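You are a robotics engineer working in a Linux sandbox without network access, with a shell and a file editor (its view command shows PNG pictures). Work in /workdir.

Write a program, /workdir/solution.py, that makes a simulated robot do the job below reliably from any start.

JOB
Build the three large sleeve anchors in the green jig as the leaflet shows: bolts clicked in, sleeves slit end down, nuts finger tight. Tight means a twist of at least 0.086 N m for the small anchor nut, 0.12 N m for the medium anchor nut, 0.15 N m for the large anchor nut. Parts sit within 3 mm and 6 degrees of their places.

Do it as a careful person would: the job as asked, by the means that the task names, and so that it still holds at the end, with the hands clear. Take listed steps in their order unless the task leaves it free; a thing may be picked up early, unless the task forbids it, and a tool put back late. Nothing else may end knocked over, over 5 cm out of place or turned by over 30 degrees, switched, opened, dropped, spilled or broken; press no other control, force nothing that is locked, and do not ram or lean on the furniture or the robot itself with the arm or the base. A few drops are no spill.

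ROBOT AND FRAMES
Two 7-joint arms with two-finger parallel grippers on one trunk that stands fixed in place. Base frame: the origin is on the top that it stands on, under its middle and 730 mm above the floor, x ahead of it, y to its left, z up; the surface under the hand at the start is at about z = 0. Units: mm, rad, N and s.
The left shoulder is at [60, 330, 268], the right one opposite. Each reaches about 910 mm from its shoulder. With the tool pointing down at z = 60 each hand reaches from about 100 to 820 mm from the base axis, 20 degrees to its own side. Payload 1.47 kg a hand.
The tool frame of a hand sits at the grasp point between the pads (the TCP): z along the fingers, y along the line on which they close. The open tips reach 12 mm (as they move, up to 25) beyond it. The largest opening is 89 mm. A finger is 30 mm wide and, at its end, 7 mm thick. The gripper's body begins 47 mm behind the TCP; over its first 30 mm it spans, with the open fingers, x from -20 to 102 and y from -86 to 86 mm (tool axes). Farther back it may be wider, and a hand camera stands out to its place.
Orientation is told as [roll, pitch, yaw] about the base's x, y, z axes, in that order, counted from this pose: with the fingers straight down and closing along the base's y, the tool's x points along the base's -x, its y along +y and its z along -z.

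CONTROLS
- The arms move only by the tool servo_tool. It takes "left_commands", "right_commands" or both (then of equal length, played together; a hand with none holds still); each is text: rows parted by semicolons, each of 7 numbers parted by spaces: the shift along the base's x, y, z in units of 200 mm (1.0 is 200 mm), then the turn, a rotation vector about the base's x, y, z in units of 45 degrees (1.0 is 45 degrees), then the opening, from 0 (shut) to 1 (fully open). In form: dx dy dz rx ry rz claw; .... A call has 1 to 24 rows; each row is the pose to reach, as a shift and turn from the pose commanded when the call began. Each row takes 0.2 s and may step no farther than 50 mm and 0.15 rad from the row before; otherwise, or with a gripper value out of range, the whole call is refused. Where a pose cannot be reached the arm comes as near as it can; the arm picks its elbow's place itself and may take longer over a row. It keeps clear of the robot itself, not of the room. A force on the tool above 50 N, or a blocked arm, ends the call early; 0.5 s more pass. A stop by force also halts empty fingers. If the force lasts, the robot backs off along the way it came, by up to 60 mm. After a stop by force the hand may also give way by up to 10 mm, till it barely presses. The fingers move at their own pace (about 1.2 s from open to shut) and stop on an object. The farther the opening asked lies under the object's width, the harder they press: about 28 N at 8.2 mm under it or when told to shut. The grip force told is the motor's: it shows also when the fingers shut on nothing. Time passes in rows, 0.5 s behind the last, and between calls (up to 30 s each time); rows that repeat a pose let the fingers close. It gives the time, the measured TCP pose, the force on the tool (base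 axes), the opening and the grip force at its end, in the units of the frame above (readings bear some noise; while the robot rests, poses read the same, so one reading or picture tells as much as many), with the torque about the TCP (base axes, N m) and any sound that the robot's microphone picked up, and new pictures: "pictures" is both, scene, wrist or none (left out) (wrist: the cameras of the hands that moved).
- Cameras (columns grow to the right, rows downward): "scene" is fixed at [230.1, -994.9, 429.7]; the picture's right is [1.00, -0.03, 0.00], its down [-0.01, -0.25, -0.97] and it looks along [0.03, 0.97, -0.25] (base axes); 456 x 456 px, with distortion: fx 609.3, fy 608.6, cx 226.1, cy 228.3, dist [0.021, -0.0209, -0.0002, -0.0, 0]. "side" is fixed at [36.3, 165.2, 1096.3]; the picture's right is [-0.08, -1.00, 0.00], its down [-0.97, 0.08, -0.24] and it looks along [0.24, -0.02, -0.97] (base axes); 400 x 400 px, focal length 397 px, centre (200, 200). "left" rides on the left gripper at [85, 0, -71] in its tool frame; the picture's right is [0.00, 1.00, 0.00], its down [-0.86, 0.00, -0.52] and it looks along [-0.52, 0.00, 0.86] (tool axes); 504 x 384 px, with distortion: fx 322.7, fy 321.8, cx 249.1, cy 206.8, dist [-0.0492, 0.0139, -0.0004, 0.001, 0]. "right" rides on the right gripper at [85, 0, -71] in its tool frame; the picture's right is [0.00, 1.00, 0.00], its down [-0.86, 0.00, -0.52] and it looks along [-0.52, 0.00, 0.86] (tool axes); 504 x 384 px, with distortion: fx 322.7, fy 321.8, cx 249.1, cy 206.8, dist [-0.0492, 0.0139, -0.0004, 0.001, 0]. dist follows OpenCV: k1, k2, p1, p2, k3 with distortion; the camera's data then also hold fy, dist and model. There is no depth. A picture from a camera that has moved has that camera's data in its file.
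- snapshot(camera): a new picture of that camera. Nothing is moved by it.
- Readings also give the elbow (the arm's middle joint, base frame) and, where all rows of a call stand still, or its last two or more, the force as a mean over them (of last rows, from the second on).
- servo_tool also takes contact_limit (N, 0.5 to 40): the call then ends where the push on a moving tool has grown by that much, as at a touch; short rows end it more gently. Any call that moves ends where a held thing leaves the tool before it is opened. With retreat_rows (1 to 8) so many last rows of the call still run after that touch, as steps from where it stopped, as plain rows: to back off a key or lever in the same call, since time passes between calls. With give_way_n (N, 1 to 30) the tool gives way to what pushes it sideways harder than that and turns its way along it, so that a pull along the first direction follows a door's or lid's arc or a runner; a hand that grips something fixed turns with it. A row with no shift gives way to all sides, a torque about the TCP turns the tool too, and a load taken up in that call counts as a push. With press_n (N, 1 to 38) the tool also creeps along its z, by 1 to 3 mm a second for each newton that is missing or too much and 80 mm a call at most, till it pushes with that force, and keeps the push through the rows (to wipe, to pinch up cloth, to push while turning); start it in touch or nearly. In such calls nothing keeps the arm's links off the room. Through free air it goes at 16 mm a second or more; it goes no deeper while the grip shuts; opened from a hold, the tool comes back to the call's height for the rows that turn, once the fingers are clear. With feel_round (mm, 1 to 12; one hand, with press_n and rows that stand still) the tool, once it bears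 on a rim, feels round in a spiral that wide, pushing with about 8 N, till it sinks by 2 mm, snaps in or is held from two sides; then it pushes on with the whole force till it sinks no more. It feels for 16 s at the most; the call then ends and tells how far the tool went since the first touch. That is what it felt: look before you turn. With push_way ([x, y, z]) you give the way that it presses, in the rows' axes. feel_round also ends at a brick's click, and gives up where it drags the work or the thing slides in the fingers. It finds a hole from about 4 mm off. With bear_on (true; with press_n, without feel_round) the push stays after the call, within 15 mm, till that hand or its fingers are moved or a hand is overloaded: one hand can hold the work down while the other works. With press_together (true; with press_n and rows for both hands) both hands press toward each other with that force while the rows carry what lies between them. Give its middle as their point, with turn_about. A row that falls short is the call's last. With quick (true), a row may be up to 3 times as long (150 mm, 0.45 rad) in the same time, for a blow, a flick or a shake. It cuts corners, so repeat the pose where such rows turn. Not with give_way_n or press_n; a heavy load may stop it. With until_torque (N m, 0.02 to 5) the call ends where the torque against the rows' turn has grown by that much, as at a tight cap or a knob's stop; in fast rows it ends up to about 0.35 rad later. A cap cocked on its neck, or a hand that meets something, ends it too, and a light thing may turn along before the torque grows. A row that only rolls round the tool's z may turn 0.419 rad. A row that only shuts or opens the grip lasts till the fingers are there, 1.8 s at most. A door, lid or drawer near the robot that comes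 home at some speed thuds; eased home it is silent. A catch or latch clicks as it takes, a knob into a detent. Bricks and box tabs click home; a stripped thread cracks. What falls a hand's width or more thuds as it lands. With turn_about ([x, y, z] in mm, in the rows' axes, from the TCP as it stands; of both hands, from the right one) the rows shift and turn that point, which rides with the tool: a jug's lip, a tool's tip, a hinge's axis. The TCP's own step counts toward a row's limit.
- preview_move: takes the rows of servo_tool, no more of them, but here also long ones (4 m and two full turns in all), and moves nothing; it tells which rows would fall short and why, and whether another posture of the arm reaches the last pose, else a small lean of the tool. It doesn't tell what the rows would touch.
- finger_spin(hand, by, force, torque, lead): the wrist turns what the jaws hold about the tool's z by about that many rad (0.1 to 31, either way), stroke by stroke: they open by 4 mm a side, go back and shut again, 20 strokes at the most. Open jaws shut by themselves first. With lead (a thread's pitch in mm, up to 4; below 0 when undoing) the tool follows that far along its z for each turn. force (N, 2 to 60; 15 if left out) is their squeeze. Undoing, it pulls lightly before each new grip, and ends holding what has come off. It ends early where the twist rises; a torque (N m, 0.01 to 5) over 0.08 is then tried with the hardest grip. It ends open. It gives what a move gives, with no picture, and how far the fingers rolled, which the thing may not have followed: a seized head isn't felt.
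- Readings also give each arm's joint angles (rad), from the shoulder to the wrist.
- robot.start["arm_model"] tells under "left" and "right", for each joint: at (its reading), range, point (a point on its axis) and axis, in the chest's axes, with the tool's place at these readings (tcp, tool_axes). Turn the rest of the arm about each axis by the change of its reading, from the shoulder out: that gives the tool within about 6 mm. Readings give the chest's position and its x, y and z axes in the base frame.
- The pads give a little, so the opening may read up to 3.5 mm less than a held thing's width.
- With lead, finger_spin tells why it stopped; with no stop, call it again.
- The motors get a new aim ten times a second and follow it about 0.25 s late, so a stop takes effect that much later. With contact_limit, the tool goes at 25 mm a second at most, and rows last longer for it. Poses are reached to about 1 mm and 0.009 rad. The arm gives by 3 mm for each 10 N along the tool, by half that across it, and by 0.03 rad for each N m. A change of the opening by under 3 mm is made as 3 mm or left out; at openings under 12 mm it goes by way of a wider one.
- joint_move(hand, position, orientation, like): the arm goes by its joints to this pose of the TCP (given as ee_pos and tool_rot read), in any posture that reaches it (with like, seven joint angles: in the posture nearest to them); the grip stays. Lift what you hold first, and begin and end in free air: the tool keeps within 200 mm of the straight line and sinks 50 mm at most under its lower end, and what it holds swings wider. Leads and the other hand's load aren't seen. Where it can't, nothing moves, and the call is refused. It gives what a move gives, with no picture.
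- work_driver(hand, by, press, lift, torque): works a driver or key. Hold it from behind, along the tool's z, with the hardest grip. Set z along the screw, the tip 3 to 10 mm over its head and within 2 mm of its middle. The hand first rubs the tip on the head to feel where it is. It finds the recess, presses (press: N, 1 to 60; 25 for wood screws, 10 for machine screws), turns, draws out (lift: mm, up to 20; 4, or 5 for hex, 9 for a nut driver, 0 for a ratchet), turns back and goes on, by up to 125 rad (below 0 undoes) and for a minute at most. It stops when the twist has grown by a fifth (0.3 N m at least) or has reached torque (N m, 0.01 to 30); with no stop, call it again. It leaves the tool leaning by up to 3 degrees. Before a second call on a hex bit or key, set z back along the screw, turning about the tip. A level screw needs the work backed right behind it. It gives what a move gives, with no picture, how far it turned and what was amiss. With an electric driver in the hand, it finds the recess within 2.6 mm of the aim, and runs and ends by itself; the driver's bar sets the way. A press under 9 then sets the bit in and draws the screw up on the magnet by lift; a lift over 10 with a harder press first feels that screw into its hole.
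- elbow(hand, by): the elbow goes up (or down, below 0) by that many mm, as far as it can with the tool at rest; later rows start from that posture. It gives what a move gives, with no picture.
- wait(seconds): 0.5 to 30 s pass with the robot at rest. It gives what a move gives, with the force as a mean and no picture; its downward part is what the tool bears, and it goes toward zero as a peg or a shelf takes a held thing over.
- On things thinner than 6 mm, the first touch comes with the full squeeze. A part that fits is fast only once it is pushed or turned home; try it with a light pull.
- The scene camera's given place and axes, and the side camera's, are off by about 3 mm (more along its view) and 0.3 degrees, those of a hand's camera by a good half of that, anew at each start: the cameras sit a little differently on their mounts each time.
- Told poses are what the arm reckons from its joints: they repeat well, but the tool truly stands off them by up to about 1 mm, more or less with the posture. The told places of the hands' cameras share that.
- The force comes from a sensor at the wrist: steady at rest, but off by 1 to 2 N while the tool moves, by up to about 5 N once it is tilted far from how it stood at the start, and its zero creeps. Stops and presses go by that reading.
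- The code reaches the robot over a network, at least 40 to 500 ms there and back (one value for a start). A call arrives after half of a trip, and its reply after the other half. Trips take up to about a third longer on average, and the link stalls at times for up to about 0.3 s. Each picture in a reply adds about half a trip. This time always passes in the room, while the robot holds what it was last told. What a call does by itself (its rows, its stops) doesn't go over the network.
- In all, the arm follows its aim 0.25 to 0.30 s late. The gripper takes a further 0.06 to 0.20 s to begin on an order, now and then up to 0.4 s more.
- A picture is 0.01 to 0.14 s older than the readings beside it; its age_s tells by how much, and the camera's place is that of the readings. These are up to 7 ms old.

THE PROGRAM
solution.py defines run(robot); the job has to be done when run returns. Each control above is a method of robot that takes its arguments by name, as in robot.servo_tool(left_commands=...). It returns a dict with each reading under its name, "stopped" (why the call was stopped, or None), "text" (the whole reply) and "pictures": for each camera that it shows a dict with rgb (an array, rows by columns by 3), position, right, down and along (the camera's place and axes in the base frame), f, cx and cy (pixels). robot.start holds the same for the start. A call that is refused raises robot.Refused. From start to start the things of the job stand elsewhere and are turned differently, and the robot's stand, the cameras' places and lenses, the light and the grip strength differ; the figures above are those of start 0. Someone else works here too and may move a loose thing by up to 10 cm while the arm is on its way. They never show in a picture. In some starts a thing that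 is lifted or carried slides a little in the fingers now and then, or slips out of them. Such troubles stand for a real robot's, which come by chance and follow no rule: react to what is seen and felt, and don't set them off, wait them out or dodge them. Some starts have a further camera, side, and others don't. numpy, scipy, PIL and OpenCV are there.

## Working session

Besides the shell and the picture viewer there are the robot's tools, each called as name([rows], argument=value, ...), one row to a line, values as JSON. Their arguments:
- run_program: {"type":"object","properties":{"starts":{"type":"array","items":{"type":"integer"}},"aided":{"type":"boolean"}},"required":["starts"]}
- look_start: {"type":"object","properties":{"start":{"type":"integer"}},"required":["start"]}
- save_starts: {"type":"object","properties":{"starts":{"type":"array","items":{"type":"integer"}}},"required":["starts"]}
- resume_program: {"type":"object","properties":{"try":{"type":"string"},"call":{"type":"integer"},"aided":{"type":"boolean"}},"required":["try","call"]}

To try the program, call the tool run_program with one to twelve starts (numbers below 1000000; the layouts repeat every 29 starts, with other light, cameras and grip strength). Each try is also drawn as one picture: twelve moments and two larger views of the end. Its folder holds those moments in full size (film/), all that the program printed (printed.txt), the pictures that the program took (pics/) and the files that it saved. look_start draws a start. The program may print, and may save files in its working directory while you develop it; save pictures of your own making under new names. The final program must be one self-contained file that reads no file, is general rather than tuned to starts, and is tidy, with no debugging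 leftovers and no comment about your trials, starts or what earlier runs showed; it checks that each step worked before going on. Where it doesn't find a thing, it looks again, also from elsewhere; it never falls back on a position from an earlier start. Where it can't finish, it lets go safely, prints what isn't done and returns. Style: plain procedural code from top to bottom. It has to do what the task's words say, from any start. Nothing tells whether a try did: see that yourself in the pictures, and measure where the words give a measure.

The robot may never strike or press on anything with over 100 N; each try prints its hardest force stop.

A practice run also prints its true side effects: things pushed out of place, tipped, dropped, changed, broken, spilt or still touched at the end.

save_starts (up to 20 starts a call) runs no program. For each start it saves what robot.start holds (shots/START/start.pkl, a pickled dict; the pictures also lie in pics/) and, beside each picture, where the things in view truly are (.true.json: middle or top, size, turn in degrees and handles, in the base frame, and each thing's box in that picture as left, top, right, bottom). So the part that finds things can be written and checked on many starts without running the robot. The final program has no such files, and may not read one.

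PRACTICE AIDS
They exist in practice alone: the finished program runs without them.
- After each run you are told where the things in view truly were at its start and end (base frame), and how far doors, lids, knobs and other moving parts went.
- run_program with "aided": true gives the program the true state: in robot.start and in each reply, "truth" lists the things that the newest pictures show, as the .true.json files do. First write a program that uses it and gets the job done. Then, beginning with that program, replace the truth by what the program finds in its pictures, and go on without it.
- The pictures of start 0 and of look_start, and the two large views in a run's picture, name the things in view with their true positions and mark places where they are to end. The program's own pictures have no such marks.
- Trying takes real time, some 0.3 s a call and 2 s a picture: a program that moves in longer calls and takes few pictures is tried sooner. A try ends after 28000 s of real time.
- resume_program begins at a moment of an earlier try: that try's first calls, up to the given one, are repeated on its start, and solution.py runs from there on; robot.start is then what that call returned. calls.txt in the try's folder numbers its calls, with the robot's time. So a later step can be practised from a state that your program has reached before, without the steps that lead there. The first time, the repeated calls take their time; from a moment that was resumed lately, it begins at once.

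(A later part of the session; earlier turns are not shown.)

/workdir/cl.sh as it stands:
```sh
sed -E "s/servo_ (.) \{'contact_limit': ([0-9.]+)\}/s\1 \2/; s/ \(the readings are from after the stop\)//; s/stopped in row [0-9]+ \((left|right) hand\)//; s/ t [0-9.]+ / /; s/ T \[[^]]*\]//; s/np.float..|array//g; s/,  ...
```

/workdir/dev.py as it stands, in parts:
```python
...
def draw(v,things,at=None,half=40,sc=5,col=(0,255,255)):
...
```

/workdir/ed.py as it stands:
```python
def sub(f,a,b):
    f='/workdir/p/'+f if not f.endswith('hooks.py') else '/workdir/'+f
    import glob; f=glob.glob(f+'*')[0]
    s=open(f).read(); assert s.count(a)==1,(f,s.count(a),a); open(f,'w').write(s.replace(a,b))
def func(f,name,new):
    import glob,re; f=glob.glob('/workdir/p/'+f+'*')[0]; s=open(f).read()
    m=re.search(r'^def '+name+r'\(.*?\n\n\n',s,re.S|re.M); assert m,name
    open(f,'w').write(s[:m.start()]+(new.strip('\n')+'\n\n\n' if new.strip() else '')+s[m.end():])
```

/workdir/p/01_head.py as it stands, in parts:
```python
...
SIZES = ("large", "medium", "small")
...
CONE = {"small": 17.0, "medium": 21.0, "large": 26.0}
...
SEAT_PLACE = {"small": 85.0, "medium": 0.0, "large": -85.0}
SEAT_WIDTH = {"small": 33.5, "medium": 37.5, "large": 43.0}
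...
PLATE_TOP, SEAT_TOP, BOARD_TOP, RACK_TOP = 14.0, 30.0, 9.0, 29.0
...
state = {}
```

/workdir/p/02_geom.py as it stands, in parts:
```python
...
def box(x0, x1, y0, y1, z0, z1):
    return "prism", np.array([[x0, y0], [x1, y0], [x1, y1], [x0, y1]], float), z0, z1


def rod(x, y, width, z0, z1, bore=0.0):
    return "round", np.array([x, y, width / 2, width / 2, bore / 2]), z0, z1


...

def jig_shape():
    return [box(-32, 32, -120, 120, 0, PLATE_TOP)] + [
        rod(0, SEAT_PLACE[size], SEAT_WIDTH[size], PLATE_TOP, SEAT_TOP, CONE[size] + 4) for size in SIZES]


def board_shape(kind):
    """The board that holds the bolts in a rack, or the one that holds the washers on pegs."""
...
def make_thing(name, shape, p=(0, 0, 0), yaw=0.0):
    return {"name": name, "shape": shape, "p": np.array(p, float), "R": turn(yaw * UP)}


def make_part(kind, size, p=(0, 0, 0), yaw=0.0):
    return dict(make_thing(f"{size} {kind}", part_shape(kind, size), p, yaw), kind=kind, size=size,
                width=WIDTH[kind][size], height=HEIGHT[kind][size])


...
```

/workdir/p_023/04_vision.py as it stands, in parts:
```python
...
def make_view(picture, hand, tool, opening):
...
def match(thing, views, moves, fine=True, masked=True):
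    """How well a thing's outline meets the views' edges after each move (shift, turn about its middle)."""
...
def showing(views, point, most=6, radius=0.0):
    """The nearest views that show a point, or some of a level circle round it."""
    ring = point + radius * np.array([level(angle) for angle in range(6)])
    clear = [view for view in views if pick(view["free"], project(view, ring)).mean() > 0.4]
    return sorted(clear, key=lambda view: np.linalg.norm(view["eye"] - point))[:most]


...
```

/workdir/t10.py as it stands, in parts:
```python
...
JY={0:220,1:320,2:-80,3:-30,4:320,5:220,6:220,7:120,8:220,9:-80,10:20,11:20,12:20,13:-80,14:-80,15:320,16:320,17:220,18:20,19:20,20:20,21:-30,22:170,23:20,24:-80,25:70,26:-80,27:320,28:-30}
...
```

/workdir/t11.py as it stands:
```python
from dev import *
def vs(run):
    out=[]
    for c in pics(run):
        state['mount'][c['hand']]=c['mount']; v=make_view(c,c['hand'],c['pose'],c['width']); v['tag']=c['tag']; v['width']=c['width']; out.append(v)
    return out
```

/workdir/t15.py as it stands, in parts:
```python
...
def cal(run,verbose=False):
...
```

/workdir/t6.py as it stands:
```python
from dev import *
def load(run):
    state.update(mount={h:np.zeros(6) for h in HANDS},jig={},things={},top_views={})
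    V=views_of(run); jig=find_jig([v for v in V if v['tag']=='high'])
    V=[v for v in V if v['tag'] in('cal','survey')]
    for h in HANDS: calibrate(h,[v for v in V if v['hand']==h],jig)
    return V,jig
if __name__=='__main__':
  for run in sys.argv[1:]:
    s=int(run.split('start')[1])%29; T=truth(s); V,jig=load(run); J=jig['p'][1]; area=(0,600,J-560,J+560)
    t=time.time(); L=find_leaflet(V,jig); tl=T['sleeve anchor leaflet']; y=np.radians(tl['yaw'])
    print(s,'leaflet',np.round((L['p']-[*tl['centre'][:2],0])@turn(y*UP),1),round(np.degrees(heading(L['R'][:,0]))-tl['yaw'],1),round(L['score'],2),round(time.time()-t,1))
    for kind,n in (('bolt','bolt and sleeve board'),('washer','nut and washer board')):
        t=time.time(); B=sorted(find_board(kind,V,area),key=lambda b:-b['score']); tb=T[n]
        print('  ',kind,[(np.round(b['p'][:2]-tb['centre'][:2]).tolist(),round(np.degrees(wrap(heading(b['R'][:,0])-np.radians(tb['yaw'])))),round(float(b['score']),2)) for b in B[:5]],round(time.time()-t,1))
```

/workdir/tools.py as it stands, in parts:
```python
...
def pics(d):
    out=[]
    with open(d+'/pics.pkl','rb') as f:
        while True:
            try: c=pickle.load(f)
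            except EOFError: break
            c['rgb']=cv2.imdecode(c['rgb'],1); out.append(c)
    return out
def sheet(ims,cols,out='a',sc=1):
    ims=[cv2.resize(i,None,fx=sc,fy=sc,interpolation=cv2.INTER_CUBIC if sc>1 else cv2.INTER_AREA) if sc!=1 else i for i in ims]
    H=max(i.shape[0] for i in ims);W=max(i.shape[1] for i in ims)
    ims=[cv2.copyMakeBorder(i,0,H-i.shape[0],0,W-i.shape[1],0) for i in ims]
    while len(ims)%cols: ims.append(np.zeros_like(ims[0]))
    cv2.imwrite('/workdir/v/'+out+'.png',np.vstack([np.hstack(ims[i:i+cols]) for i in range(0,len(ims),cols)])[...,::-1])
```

```bash
cd /workdir && python3 ev.py 025 | sed -E 's/( TF){3,}/ TF*/g; s/( REF){2,}/ REF*/g; s/ p[0-9]+\*?//g; s/S1[0-2]//g'; for s in 55 59 62 66 68; do echo "--- $s"; tac runs/025_start$s/log.txt | sed '/^DROP /q' | tac | grep -E "^(DROP|refit|NO|nudge|grip|MISS|set down|sits|caught)|limit at" | sh cl.sh | cut -c1-140 | awk '!s[substr($0,1,28)]++' | head -14; done; grep -B3 "limit at" runs/025_start64/log.txt | sh cl.sh | cut -c1-200
```

```text
025_start55  |lb DROP SLIPPED++ LOST++ SLIP TF down SLIPPED+++ down+ |mb |sb |ls DROP SLIPPED++ REF* TF TF+ TF* END2
025_start56  |lb DROP SLIPPED++ |mb |sb caught |ls |ms DROP SLIPPED++ LOST++ down+ |ss |lw DROP SLIPPED++ LOST++ MISSED+ MISSED+ MISSED++ slid(-2.0,5.7) |mw |sw |mn |sn |ln down DROP SLIPPED++ END11
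025_start57  |lb DROP SLIPPED++ down+ REF TF* REF down slid(0.5,-14.0)+ SLIP SLIPPED++ |mb |sb caught |ls |ms DROP SLIPPED++ down+ REF down+ |ss |lw DROP SLIPPED++ LOST++ TF+ TF+ |mw |sw |mn |sn |ln down DROP SLIPPED++ END11
025_start59  |lb DROP SLIPPED++++ MISSED+ LOST++ |mb |sb |ls |ms DROP SLIPPED++ LOST++ down+ down+ caught |ss caught |lw |mw |sw DROP SLIPPED++ NO++ NO++ NO++ NO++ NO++ NO++ NO++ NO++ NO+ END7
025_start61  |lb SLIP sits0.21++ REF* down slid(2.0,-8.5)+ |mb |sb DROP SLIPPED+++ NO nudge++ down slid(-1.0,7.5)+ down+ |ls |ms DROP SLIPPED++ TF+ TF+ down+ SLIP SLIPPED++ LOST++ down+ down+ REF down+ |ss |lw DROP SLIPPED++ LOST++ MISSED+ SLIP SLIPPED++ caught |mw |sw |ln |mn slid(4.5,-1.1) |sn DROP SLIPPED++ NO++ MISSED++ NO++ MISSED+ MISSED+ MISSED++ MISSED+ MISSED+ down+ END11
025_start62  |lb |mb DROP SLIPPED++ LOST++ down+ down+ SLIP SLIPPED++ caught |sb SLIP SLIPPED++ caught |ls |ms |ss DROP SLIPPED++ LOST++ NO++ NO++ NO++ NO++ NO++ NO++ NO++ NO+ END4
025_start64  |lb DROP SLIPPED++ down+ REF down+ |mb |sb caught |ls |ss DROP SLIPPED+++ MISSED+ MISSED+ MISSED++ MISSED+ MISSED+ MISSED++ down+ down+ |ms down+ down+ |lw |mw !71N TF caught |sw |ln DROP SLIPPED++ LOST++ MISSED+ LOST++ down slid(18.5,9.5)+ slid(-2.0,-4.0) down+ |mn |sn slid(2.0,-1.1) END11
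025_start66  |lb |mb DROP SLIPPED++ NO++ NO++ NO++ NO++ NO++ NO++ NO++ NO++ NO+ END0
025_start68  |lb DROP SLIPPED++ LOST++ MISSED+ MISSED+ MISSED++ NO nudge++ down+ REF down slid(0.5,-14.0)+ |mb |sb |ls DROP SLIPPED++ down+ |ms |ss |lw caught |mw DROP SLIPPED++ LOST++ NO+++ NO++ NO++ NO++ LOST++ NO++ LOST++ END6
--- 55
DROP large sleeve [272.3,-135.6,239.3]
refit large sleeve [-43.59,-145.3,12.14] [-42.28,-146.38,12.66] -0.0 1.12
grip right [-49.22,-112.03,27.82] 1.77 [-0.0,-0.0,0.0]
--- 59
DROP small washer [256.3,396.3,152.9]
NO GRIP [207.36,402.21,0.08] [0.0,0.0,1.0]
NO GRIP [207.27,402.27,-0.06] [0.0,0.0,1.0]
NO GRIP [207.4,402.29,-0.12] [0.0,0.0,1.0]
NO GRIP [207.21,402.23,-0.22] [0.0,0.0,1.0]
NO GRIP [207.32,402.15,-0.01] [0.0,0.0,1.0]
NO GRIP [207.36,402.27,-0.07] [0.0,0.0,1.0]
NO GRIP [207.36,402.4,-0.09] [0.0,0.0,1.0]
NO GRIP [207.19,402.23,-0.27] [0.0,0.0,1.0]
NO GRIP [207.18,402.22,0.05] [0.0,0.0,1.0]
--- 62
DROP small sleeve [260.0,396.9,183.9]
refit small sleeve [461.09,487.98,4.34] LOST
NO GRIP [140.44,295.81,7.85] [-0.22,0.97,0.01]
NO GRIP [140.63,295.55,8.85] [-0.23,0.97,0.01]
NO GRIP [140.53,295.56,7.66] [-0.23,0.97,0.01]
NO GRIP [140.45,295.29,8.04] [-0.22,0.97,-0.0]
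NO GRIP [140.45,295.91,7.61] [-0.23,0.97,0.02]
NO GRIP [140.79,295.55,8.66] [-0.23,0.97,0.0]
NO GRIP [140.39,295.68,7.61] [-0.22,0.97,0.01]
NO GRIP [140.59,295.34,8.52] [-0.22,0.98,-0.01]
--- 66
DROP medium bolt [258.7,390.2,214.5]
NO GRIP [222.75,412.61,11.32] [-0.83,-0.56,-0.04]
NO GRIP [222.74,412.16,11.23] [-0.83,-0.55,-0.05]
NO GRIP [223.02,412.32,10.26] [-0.83,-0.55,-0.03]
NO GRIP [222.89,412.44,12.99] [-0.83,-0.55,-0.06]
NO GRIP [222.69,412.33,11.05] [-0.83,-0.56,-0.04]
NO GRIP [222.71,412.33,10.39] [-0.83,-0.55,-0.03]
NO GRIP [222.79,412.46,10.61] [-0.83,-0.55,-0.03]
NO GRIP [222.64,412.26,12.12] [-0.83,-0.55,-0.05]
NO GRIP [222.77,412.82,11.14] [-0.83,-0.56,-0.04]
--- 68
DROP medium washer [273.0,-9.9,168.1]
refit medium washer [398.76,-227.09,16.85] LOST
NO GRIP [276.02,-9.98,14.18] [0.03,-0.0,1.0]
NO GRIP [275.94,-9.91,14.33] [0.02,0.02,1.0]
NO GRIP [292.85,-118.8,4.76] [0.21,0.11,0.97]
NO GRIP [275.8,-10.08,14.26] [0.05,0.04,1.0]
refit medium washer [398.09,-225.59,17.09] LOST
NO GRIP [276.0,-9.97,14.06] [0.03,0.1,0.99]
refit medium washer [293.32,-118.53,5.87] LOST
 #675 servo_ l [247.5,-23.0,35.8] [0.004,0.0,2.091] F [-0.4,0.6,0.9] w 29.2 27.9
 #676 servo_ l [247.7,-22.6,95.7] [0.004,0.0,2.091] F [-0.4,0.3,0.1] w 29.2 27.7
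 #677 joint_ l [274.2,133.7,182.7] [0.005,0.002,2.093] F [0.2,0.6,0.4] w 29.2 27.7
 #678 joint_ l [275.5,132.4,159.4] [0.005,-0.007,2.092] F [-1.0,0.6,2.7] w 29.2 27.5 stopped (left hand): the force on the tool passed its limit at 71 N
```

```bash
cd /workdir && grep -B22 -A12 "limit at" runs/025_start64/log.txt | grep -v "^  pic" | sh cl.sh | cut -c1-170; grep -E "^sits" runs/025_start64/log.txt | sh cl.sh
```

```text
 #660 servo_ l [290.5,135.1,132.8] [0.006,0.012,2.361] F [-0.2,0.3,0.8] w 50.3 0.0
 #661 servo_ l [289.9,135.3,193.5] [0.005,0.014,2.362] F [-0.6,0.7,0.8] w 50.3 0.0
 #663 joint_ l [289.8,135.2,193.9] [0.002,-0.003,-1.044] F [-0.6,0.2,0.6] w 50.3 0.0
sits large washer [1.3,-0.1,0.45] 0.76
== medium washer
 #665 servo_ l [289.8,135.2,193.9] [0.002,-0.002,-1.044] F [-0.4,0.4,0.7] w 43.7 0.0
 #666 joint_ l [247.2,-23.2,120.8] [0.002,0.002,-0.787] F [-0.3,0.3,0.6] w 43.7 0.1
 #667 joint_ l [247.0,-23.1,80.7] [0.003,0.003,-0.785] F [0.1,0.9,0.7] w 43.7 0.1
 #669 joint_ l [247.3,-22.9,69.0] [0.003,-0.002,2.093] F [-0.7,0.3,0.4] w 43.7 0.1
refit medium washer [247.7,-23.12,17.35] [247.6,-23.16,16.64] 1.0 1.05
grip left [247.6,-23.16,36.08] 2.09 [0.0,-0.0,0.0]
 #671 servo_ l [247.4,-23.6,58.3] [-0.005,0.0,2.091] F [-0.2,0.4,0.6] w 43.7 0.2
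 #672 sl 4.0 [247.8,-23.2,51.1] [0.005,0.0,2.099] F [-0.5,0.5,1.0] w 43.7 0.1
 #673 sl 4.0 [247.9,-23.2,43.7] [-0.005,0.002,2.1] F [-0.2,0.7,0.8] w 43.7 0.1
 #674 sl 4.0 [247.6,-22.9,35.6] [0.005,0.0,2.091] F [-0.4,0.2,0.9] w 43.7 0.1
 #675 servo_ l [247.5,-23.0,35.8] [0.004,0.0,2.091] F [-0.4,0.6,0.9] w 29.2 27.9
 #676 servo_ l [247.7,-22.6,95.7] [0.004,0.0,2.091] F [-0.4,0.3,0.1] w 29.2 27.7
 #677 joint_ l [274.2,133.7,182.7] [0.005,0.002,2.093] F [0.2,0.6,0.4] w 29.2 27.7
 #678 joint_ l [275.5,132.4,159.4] [0.005,-0.007,2.092] F [-1.0,0.6,2.7] w 29.2 27.5 stopped (left hand): the force on the tool passed its limit at 71 N
 TRAVEL FAILED left [274.7,133.24,142.38] 2.09 [-0.0,0.0,0.0]
 #679 joint_ l [259.3,237.8,168.0] [0.005,0.0,2.62] F [-0.3,0.0,0.7] w 29.2 27.9
hold medium washer [1.5,-1.0] 0.72 0.76
aim [289.57,220.09,121.13] 2.62 [0.0,-0.0,0.0]
 #681 servo_ l [289.7,220.4,156.6] [-0.002,0.004,2.62] F [-0.9,0.4,0.6] w 29.2 27.7
 #682 sl 4.0 [289.3,219.7,150.9] [-0.007,-0.003,2.611] F [-0.2,0.2,0.7] w 29.2 28.0
 #683 sl 4.0 [289.4,219.8,144.8] [0.005,-0.002,2.62] F [-0.8,0.2,0.9] w 29.2 27.9
 #684 sl 4.0 [289.6,220.1,141.3] [-0.002,0.003,2.62] F [-0.2,0.2,0.4] w 29.2 28.1
 #685 sl 3.0 [290.0,220.2,136.5] [-0.002,0.005,2.62] F [-0.4,0.7,0.9] w 29.2 27.7 : touch
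caught [0.43,0.11,-1.66]
 #686 servo_ l {'press_n': 7.0,'feel_round': 4.0,'push_way': [0,0,-1]} [289.4,220.1,120.8] [-0.007,0.009,2.611] F [-0.6,0.3,1.2] w 29.2 27.5 the left tool went since the 
sits large bolt [0.4,-0.17,-0.2] 0.78
sits medium bolt [0.51,-0.2,0.62] 0.73
sits medium bolt [-0.04,0.33,-0.87] 0.69
sits small bolt [0.17,0.17,-1.23] 0.66
sits large sleeve [0.66,-0.31,0.85] 0.74
sits small sleeve [-0.17,-0.1,-0.4] 0.67
sits medium sleeve [0.34,-0.09,0.61] 0.63
sits large washer [1.3,-0.1,0.45] 0.76
sits medium washer [0.59,-0.09,0.4] 0.73
sits small washer [-0.59,-0.19,-0.83] 0.84
sits large nut [0.34,0.25,-0.36] 0.81
sits medium nut [0.34,0.15,0.11] 0.75
sits small nut [0.6,-0.26,-0.78] 0.65
```

```bash
cd /workdir && for s in 56 61 64 68; do echo "--- $s"; grep -E "^(DROP|refit|NO|nudge|grip|MISS|set down)" runs/025_start$s/log.txt | grep -B2 -E "^MISSED" | sh cl.sh | cut -c1-130 | grep -v "^--" | head -21; done; echo; tac runs/025_start55/log.txt | sed '/^grip /q' | tac | sh cl.sh | cut -c1-330 | sed -n '6,16p'
```

```text
--- 56
refit large washer [276.35,164.59,0.73] [276.14,164.56,1.29] 1.0 0.79
grip left [276.14,164.56,26.56] -2.36 [0.0,-0.0,0.0]
MISSED [-0.14,-0.26,10.24] 50.5
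refit large washer [276.14,164.56,1.29] [276.48,164.6,2.05] 1.0 0.86
grip left [277.4,161.16,27.06] 1.83 [0.14,0.04,-0.0]
MISSED [2.8,-1.86,4.24] 0.0
refit large washer [276.48,164.6,2.05] [268.42,161.25,2.21] 1.0 0.86
grip left [268.42,161.25,27.48] 0.26 [0.0,-0.0,0.0]
MISSED [0.58,-0.45,9.22] 51.3
--- 61
refit large washer [303.93,-207.85,-0.17] [303.88,-207.78,-0.0] 1.0 1.24
grip right [303.88,-207.78,25.28] -2.62 [0.0,-0.0,0.0]
MISSED [0.12,0.58,3.42] 50.8
refit small nut [325.77,11.9,8.81] [325.16,17.44,9.5] 0.02 0.64
grip right [344.03,20.87,32.19] -0.05 [-0.12,0.77,0.0]
MISSED [0.27,-0.07,0.51] 0.0
refit small nut [271.25,25.03,13.21] [272.36,24.47,13.37] 1.0 0.76
grip right [270.41,19.85,43.21] -1.82 [-0.04,-0.02,0.0]
MISSED [0.09,0.05,3.69] 32.9
refit small nut [272.36,24.47,13.37] [271.9,24.06,13.54] 1.0 0.98
grip left [271.9,24.06,43.2] -1.78 [-0.0,-0.0,0.0]
MISSED [0.1,0.24,13.2] 32.9
refit small nut [271.9,24.06,13.54] [271.99,24.19,13.14] 1.0 0.98
grip left [271.99,24.19,42.79] -1.77 [-0.0,-0.0,0.0]
MISSED [0.21,-0.49,13.31] 32.9
refit small nut [271.86,24.95,12.94] [272.33,25.01,13.24] 1.0 0.82
grip right [272.33,25.01,42.89] -1.79 [0.0,0.0,-0.0]
MISSED [-0.13,0.09,13.41] 32.9
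refit small nut [272.33,25.01,13.24] [272.38,24.59,13.26] 1.0 1.06
grip right [272.38,24.59,42.92] -1.8 [-0.0,0.0,0.0]
MISSED [0.22,-0.29,6.28] 32.9
--- 64
refit small sleeve [243.28,286.01,8.16] [229.1,342.37,8.02] 0.01 1.03
grip left [236.24,339.31,31.09] 1.82 [-0.08,0.25,0.0]
MISSED [0.46,0.09,10.71] 30.0
refit small sleeve [229.1,342.37,8.02] [229.15,343.22,8.66] 0.0 0.92
grip right [230.26,338.4,27.0] -1.33 [-0.0,-0.0,0.0]
MISSED [0.04,0.1,11.7] 30.3
refit small sleeve [229.15,343.22,8.66] [229.03,342.61,8.32] 0.01 1.04
grip left [235.95,339.37,31.43] 1.82 [-0.07,0.24,0.0]
MISSED [-0.15,0.43,10.37] 30.0
refit small sleeve [243.15,286.03,7.5] [229.01,343.26,8.98] 0.0 0.94
grip right [230.18,338.47,27.32] 1.81 [-0.0,-0.0,0.0]
MISSED [-0.18,0.33,10.88] 30.0
refit small sleeve [229.01,343.26,8.98] [229.15,342.35,8.0] 0.02 1.03
grip left [236.19,339.35,31.11] 1.82 [-0.08,0.25,0.0]
MISSED [0.01,-0.35,9.49] 29.6
refit small sleeve [229.15,342.35,8.0] [229.02,343.27,8.92] -0.0 0.92
grip right [230.18,338.33,27.22] -1.33 [0.0,-0.0,0.0]
MISSED [0.42,0.37,11.48] 30.3
refit large nut [183.62,213.42,6.0] [185.57,215.81,8.33] 0.96 0.42
grip left [182.37,209.15,33.98] 2.29 [0.32,-0.06,0.0]
MISSED [-0.37,-0.25,0.82] 15.9
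--- 68
refit large bolt [187.33,-31.27,13.56] [186.77,-31.49,12.97] -0.02 1.0
grip right [164.93,54.21,29.15] -1.32 [-0.02,-0.01,0.0]
MISSED [-0.03,1.29,5.25] 34.0
refit large bolt [186.77,-31.49,12.97] [186.8,-31.7,11.68] -0.01 0.93
grip right [164.92,53.81,28.81] 1.82 [-0.01,-0.01,0.0]
MISSED [-0.22,-0.11,5.89] 34.0
refit large bolt [186.8,-31.7,11.68] [186.88,-32.06,13.32] -0.03 1.02
grip left [164.84,53.64,29.24] 1.82 [-0.03,-0.01,0.0]
MISSED [0.56,-0.24,5.16] 34.0

 #383 servo_ r [-49.4,-112.0,27.3] [0.005,0.002,1.766] F [0.3,-1.5,2.5] w 24.7 27.9
 #384 servo_ r [-49.3,-112.2,87.7] [0.005,0.007,1.766] F [-0.7,-0.4,-1.7] w 24.7 27.7
 TRAVEL FAILED right [170.0,-98.84,57.21] -1.57 [0.0,-0.0,0.0]
 TRAVEL FAILED right [170.0,-110.68,57.21] 1.57 [-0.0,0.0,0.0]
 TRAVEL FAILED right [432.96,-219.63,57.21] -2.09 [0.0,-0.0,0.0]
 TRAVEL FAILED right [430.0,-218.84,57.21] -1.57 [0.0,-0.0,0.0]
 TRAVEL FAILED right [432.96,-229.89,57.21] 2.09 [-0.0,-0.0,0.0]
 TRAVEL FAILED right [427.04,-219.63,57.21] -1.05 [0.0,0.0,-0.0]
 TRAVEL FAILED right [430.0,-230.68,57.21] 1.57 [-0.0,0.0,0.0]
 TRAVEL FAILED right [424.87,-221.8,57.21] -0.52 [0.0,0.0,-0.0]
 TRAVEL FAILED right [427.04,-229.89,57.21] 1.05 [-0.0,0.0,0.0]
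```

```bash
cd /workdir && python3 - <<'E'
from dev import *
P=pics('runs/025_start56'); idx=[i for i,c in enumerate(P) if c['tag']=='large washer']; print(idx)
ims=[]
for i in idx[2:8]:
    c=P[i]; state['mount'][c['hand']]=c['mount']; v=make_view(c,c['hand'],c['pose'],c['width'])
    ims.append(draw(v,[make_part('washer','large',(276.14,164.56,1.29)),make_thing('jig',jig_shape(),(290,320,0))],at=(276,175,5),half=100,sc=2))
sheet(ims,3)
E
tac runs/025_start55/log.txt | sed '/^DROP /q' | tac | grep -E "REFUSED|TRAVEL|joint_" | sh cl.sh | cut -c1-250 | awk '/REFUSED/{f=1} f' | head -16
```

```text
[107, 108, 123, 124, 139, 140, 141, 142, 143, 144, 159, 160, 161, 162, 163, 164]
 REFUSED joint_move [98.1104373410049,-208.4041414592208,209.6402093815564] it found no way there; nothing moved
 #368 joint_ r [158.3,-118.4,265.3] [0.01,0.0,-1.932] F [-0.1,-0.6,-0.5] w 38.7 0.0
 REFUSED joint_move [98.1104373410049,-208.4041414592208,209.6402093815564] it found no way there; nothing moved
 #370 joint_ r [123.5,-169.3,244.5] [0.002,-0.007,-0.738] F [0.0,-0.2,-0.5] w 38.7 0.1
 REFUSED joint_move [98.1104373410049,-208.4041414592208,209.6402093815564] it found no way there; nothing moved
 #372 joint_ r [109.4,-190.3,228.2] [0.002,-0.002,-0.136] F [-0.1,-0.1,-0.6] w 38.7 0.1
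 REFUSED joint_move [98.1104373410049,-208.4041414592208,209.6402093815564] it found no way there; nothing moved
 TRAVEL FAILED right [-96.48,-127.34,109.64] 0.46 [0.0,-0.0,0.0]
 TRAVEL FAILED right [-50.51,-110.94,73.93] 1.77 [-0.0,-0.0,0.0]
 #375 joint_ r [-96.3,-127.0,109.4] [0.0,-0.003,0.461] F [-0.1,-0.7,-0.8] w 38.7 0.0
 #377 joint_ r [-50.3,-110.3,73.6] [-0.003,0.0,1.768] F [0.0,-0.3,-0.5] w 38.7 0.2
 TRAVEL FAILED right [170.0,-98.84,57.21] -1.57 [0.0,-0.0,0.0]
 TRAVEL FAILED right [170.0,-110.68,57.21] 1.57 [-0.0,0.0,0.0]
 TRAVEL FAILED right [432.96,-219.63,57.21] -2.09 [0.0,-0.0,0.0]
 TRAVEL FAILED right [430.0,-218.84,57.21] -1.57 [0.0,-0.0,0.0]
 TRAVEL FAILED right [432.96,-229.89,57.21] 2.09 [-0.0,-0.0,0.0]
```

View /workdir/v/a.png

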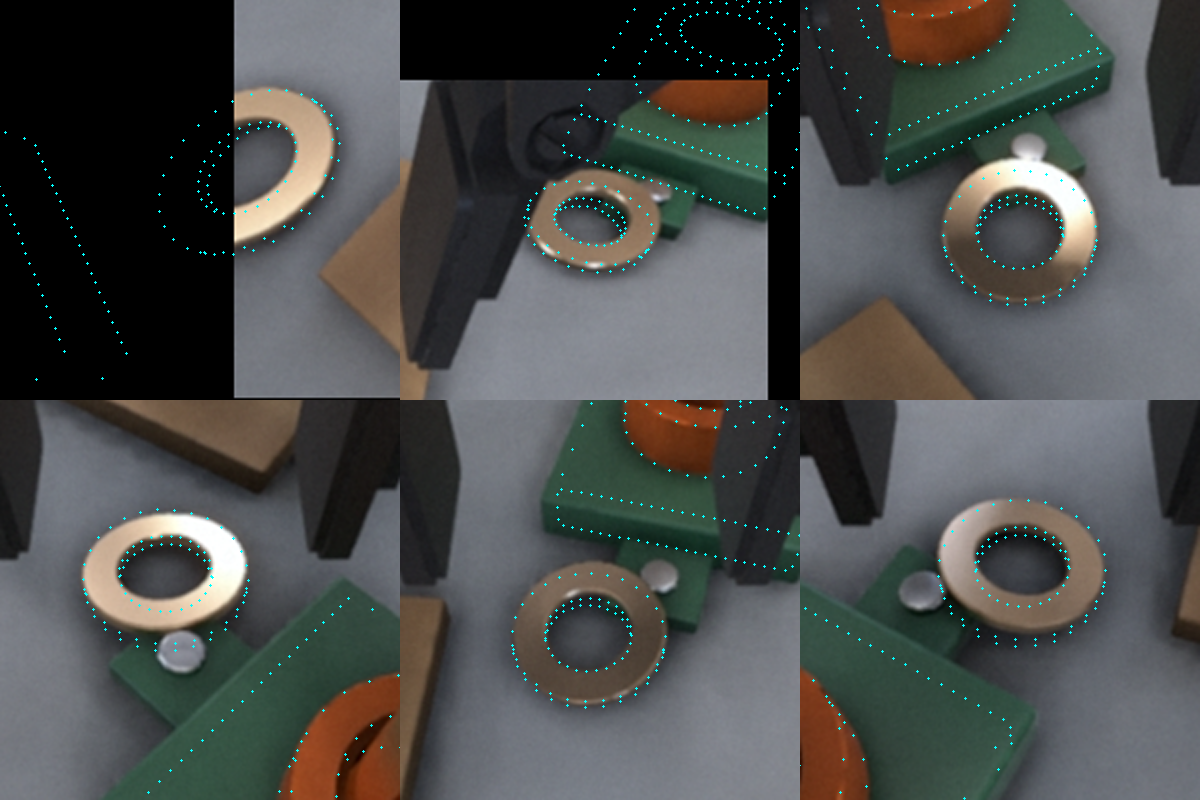

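```bash
cd /workdir && cat > t20.py <<'E'
from t10 import *
out=[]
for run,s in (('025_start56',27),('025_start61',3),('025_start64',6)):
    P=pics('runs/'+run); V=[]
    mount={c['hand']:c['mount'] for c in P}
    for c in P:
        if c['tag']=='survey':
            state['mount']=mount; V.append(make_view(c,c['hand'],c['pose'],c['width']))
    V=showing(V,np.array([290,JY[s],14.]),10,100)
    best=[]
    for hx in np.arange(31,39,1.):
        for hy in np.arange(118,132,1.):
            for z in (12,14,16):
                t=make_thing('j',[box(-hx,hx,-hy,hy,0,z)],(290,JY[s],0)); best.append((match(t,V,np.array([[x,y,0,0,0,0] for x in(-1,0,1) for y in (-1,0,1)],float)).max(),hx,hy,z))
    print(run,sorted(best)[-3:])
    v=[v for v in V]
    for e in (-1,1):
        W=showing(V,np.array([290,JY[s]+e*135,8.]),4,10); best=[]
        hy=sorted([0])[0]
        for hx in np.arange(8,16,1.):
            for y1 in np.arange(138,156,1.):
                for z in (4,5,6,7,8,10):
                    t=make_thing('j',[box(-hx,hx,*sorted((e*126,e*y1)),0,z)],(290,JY[s],0)); best.append((match(t,W,np.zeros((1,6)))[0].round(2),hx,y1,z))
        print('  tab',e,sorted(best)[-3:])
        out+=[draw(w,[],at=(290,JY[s]+e*135,8),half=40,sc=3) for w in W[:2]]
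sheet(out,6)
E
python3 t20.py | sed 's/np.float..//g'
```

```text
025_start56 [((1.0416274176720313), (35.0), (126.0), 12), ((1.069713951586292), (35.0), (124.0), 14), ((1.100993478774078), (35.0), (125.0), 12)]
  tab -1 [((0.86), (12.0), (147.0), 6), ((0.88), (12.0), (147.0), 4), ((0.88), (12.0), (147.0), 5)]
  tab 1 [((0.51), (12.0), (147.0), 6), ((0.52), (11.0), (145.0), 8), ((0.52), (11.0), (146.0), 7)]
025_start61 [((1.0310287819759156), (34.0), (124.0), 14), ((1.0877506264795227), (35.0), (124.0), 14), ((1.094945666920694), (35.0), (125.0), 12)]
  tab -1 [((0.6), (11.0), (145.0), 7), ((0.6), (12.0), (145.0), 7), ((0.6), (12.0), (146.0), 6)]
  tab 1 [((0.61), (12.0), (146.0), 7), ((0.62), (12.0), (147.0), 6), ((0.63), (12.0), (147.0), 5)]
025_start64 [((1.0189308137512647), (34.0), (124.0), 14), ((1.0539817581861246), (35.0), (124.0), 14), ((1.0540762894350382), (35.0), (125.0), 12)]
  tab -1 [((0.66), (12.0), (146.0), 7), ((0.68), (12.0), (145.0), 7), ((0.69), (12.0), (146.0), 6)]
  tab 1 [((0.59), (12.0), (148.0), 5), ((0.6), (12.0), (147.0), 5), ((0.6), (12.0), (147.0), 6)]
```

```bash
cd /workdir && grep -n "PLATE_TOP" p/0*.py | cut -c1-150; cat t15.py | head -30
```

```text
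p/01_head.py:40:PLATE_TOP, SEAT_TOP, BOARD_TOP, RACK_TOP = 14.0, 30.0, 9.0, 29.0
p/02_geom.py:65:    return [box(-32, 32, -120, 120, 0, PLATE_TOP)] + [
p/02_geom.py:66:        rod(0, SEAT_PLACE[size], SEAT_WIDTH[size], PLATE_TOP, SEAT_TOP, CONE[size] + 4) for size in SIZES]
p/05_search.py:65:            shape = [rod(0, 0, SEAT_WIDTH[size], PLATE_TOP - SEAT_TOP, 0)]
p/07_grip.py:46:    foot = PLATE_TOP + sum([CONE_HEIGHT, HEIGHT["sleeve"][size], HEIGHT["washer"][size]][:KINDS.index(kind)])
p/07_grip.py:52:    return (SEAT_TOP if goal["kind"] == "bolt" else PLATE_TOP + HEIGHT["bolt"][goal["size"]]) - goal["p"][2]
p/07_grip.py:268:    rise = PLATE_TOP + HEIGHT["bolt"][held["size"]] + 25 - held["p"][2]
p/08_build.py:104:    top = PLATE_TOP + HEIGHT["bolt"][goal["size"]]
from t10 import *
from t11 import vs
def cal(run,verbose=False):
    s=int(run.split('start')[1])%29
    state['mount']={h:np.zeros(6) for h in HANDS}; state['jig']={}
    P=[c for c in pics(run) if c['tag']=='survey']
    V=[make_view(c,c['hand'],c['pose'],c['width']) for c in P]
    jig=make_thing('jig',jig_shape(),(240 if s==25 else 290,JY[s],0))
    txt=run[-11:]
    for h in HANDS:
        own=[v for v in V if v['hand']==h]
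        S=seat_sightings(own,jig)
        calibrate(h,own,jig); J=state['jig'][h]
        res=np.array([project(v,seat_place(J,z)+SEAT_TOP*UP)-px for _,v,z,px in S])
        txt+=f" | {h[0]} n{len(S)} rms{np.sqrt((res**2).mean()):.2f} d{np.round(J['p']-jig['p'],1)} y{heading(J['R'][:,0])*85:.1f} m{np.round(state['mount'][h]*[1,1,1,1e3,1e3,1e3],1)}"
        if verbose:
            for (_,v,z,px),r in zip(S,res): print(h,np.round(v['tool'][0]),round(yaw_and_lean(v['tool'][1])[0],1),z,np.round(px),np.round(r,2))
    print(re.sub(' +',' ',txt),flush=True)
import re
if __name__=='__main__':
    cal('runs/019_start30',True)
    for r in sorted(glob.glob('runs/019*')+glob.glob('runs/017*')):
        if os.path.exists(r+'/pics.pkl'): cal(r)
```

```bash
cd /workdir && cat > t21.py <<'E'
from t15 import *
for r in ['025_start56','025_start61','025_start64','022_start30','022_start34','022_start50']: cal('runs/'+r)
E
python3 t21.py | cut -c1-200; python3 - <<'E'
from ed import *
import re,glob
for f in ('07','08'):
    f=glob.glob('p/'+f+'*')[0]; s=open(f).read().replace('PLATE_TOP','SEAT_FLOOR'); open(f,'w').write(s)
sub('01','PLATE_TOP, SEAT_TOP, BOARD_TOP, RACK_TOP = 14.0, 30.0, 9.0, 29.0','PLATE_TOP, SEAT_FLOOR, SEAT_TOP, BOARD_TOP, RACK_TOP = 12.0, 14.0, 30.0, 9.0, 29.0')
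func('02','jig_shape','''
def jig_shape():
    """The plate, the screwed tabs at its ends, and the seats."""
    return [box(-35, 35, -125, 125, 0, PLATE_TOP), box(-12, 12, 125, 147, 0, 7), box(-12, 12, -147, -125, 0, 7)] + [
        rod(0, SEAT_PLACE[size], SEAT_WIDTH[size], PLATE_TOP, SEAT_TOP, CONE[size] + 4) for size in SIZES]
''')
E
python3 t21.py | cut -c1-200
```

```text
025_start56 | l n26 rms0.27 d[-0.5 -0.1 -0.1] y-0.1 m[-0.2 1.5 -1. -1.7 -2.2 -0.8] | r n9 rms0.17 d[-0. 0.1 -0. ] y0.2 m[ 0. 0.3 -0.6 -1. -3.5 -1.7]
025_start61 | l n15 rms0.15 d[-0.1 0.3 -0.1] y0.2 m[-1. 0.9 -1.1 5.5 -4.7 3.7] | r n19 rms0.19 d[ 0.4 0.2 -0. ] y0.2 m[ 1.7 0. -0.8 2.7 -0.1 4.2]
025_start64 | l n23 rms0.20 d[-0.3 -0. -0. ] y0.1 m[ 0.2 0.4 -0.2 1.5 -3.5 -0.8] | r n11 rms0.12 d[-0.3 0.8 0.1] y0.3 m[ 1.6 -0. 1.3 2. -1.4 1.6]
022_start30 | l n26 rms0.49 d[-1.5 -1.7 0. ] y-0.4 m[ 1.2 -1.6 -2.5 -1.3 -0.1 -3.7] | r n9 rms0.11 d[-0. -0.1 0. ] y-0.2 m[ 0.6 0.1 1.5 0.1 -1.4 -0.6]
022_start34 | l n23 rms0.19 d[-0.2 -0.8 -0. ] y0.0 m[ 0.5 0.8 1.3 1.3 -5.6 4.4] | r n11 rms0.21 d[ 0. -0.6 -0.1] y0.0 m[ 1.1 2.2 -0.3 1.9 0. -0.8]
022_start50 | l n15 rms0.11 d[-0.1 0. 0. ] y0.0 m[-1. -0.2 0.5 0.6 -0.7 -0.4] | r n19 rms0.12 d[-0.2 0. -0.1] y0.1 m[-0.4 1. -0.4 1.3 -2.8 2.1]
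025_start56 | l n26 rms0.26 d[-0.5 -0.1 -0.1] y-0.1 m[-0.2 1.3 -0.7 -1.7 -2.3 -1. ] | r n9 rms0.15 d[-0. 0.1 -0. ] y0.1 m[ 0.1 0.2 -0. -1.4 -3.3 -1.6]
025_start61 | l n15 rms0.20 d[-0.1 0.3 -0.1] y0.2 m[-1. 0.8 -0.7 5.1 -4.7 3.7] | r n19 rms0.18 d[ 0.4 0.2 -0. ] y0.2 m[ 1.7 0. -0.5 2. -0.1 4.2]
025_start64 | l n23 rms0.21 d[-0.2 0. -0. ] y0.1 m[ 0.1 0.4 0.1 0.8 -3.8 -0.9] | r n11 rms0.11 d[-0.2 0.8 0.1] y0.3 m[ 1.6 0. 1.6 1.1 -1.2 1.7]
022_start30 | l n26 rms0.50 d[-1.5 -1.7 0. ] y-0.4 m[ 1.2 -1.7 -2.1 -2. -0.1 -4.1] | r n9 rms0.12 d[-0.1 -0. 0.1] y-0.1 m[ 0.5 0. 1.7 -0.3 -1.5 -0.7]
022_start34 | l n23 rms0.22 d[-0.2 -0.8 0. ] y-0.0 m[ 0.5 0.6 1.6 1. -5.3 4.6] | r n11 rms0.20 d[ 0. -0.6 -0.1] y-0.0 m[ 1. 1.8 -0. 2.7 -0. -1. ]
022_start50 | l n15 rms0.13 d[-0.1 0. 0. ] y0.0 m[-0.9 -0.1 0.8 -0.3 -0.5 -0.5] | r n19 rms0.14 d[-0.2 0. -0.1] y0.1 m[-0.3 0.9 -0. 0.9 -2.7 2.1]
```

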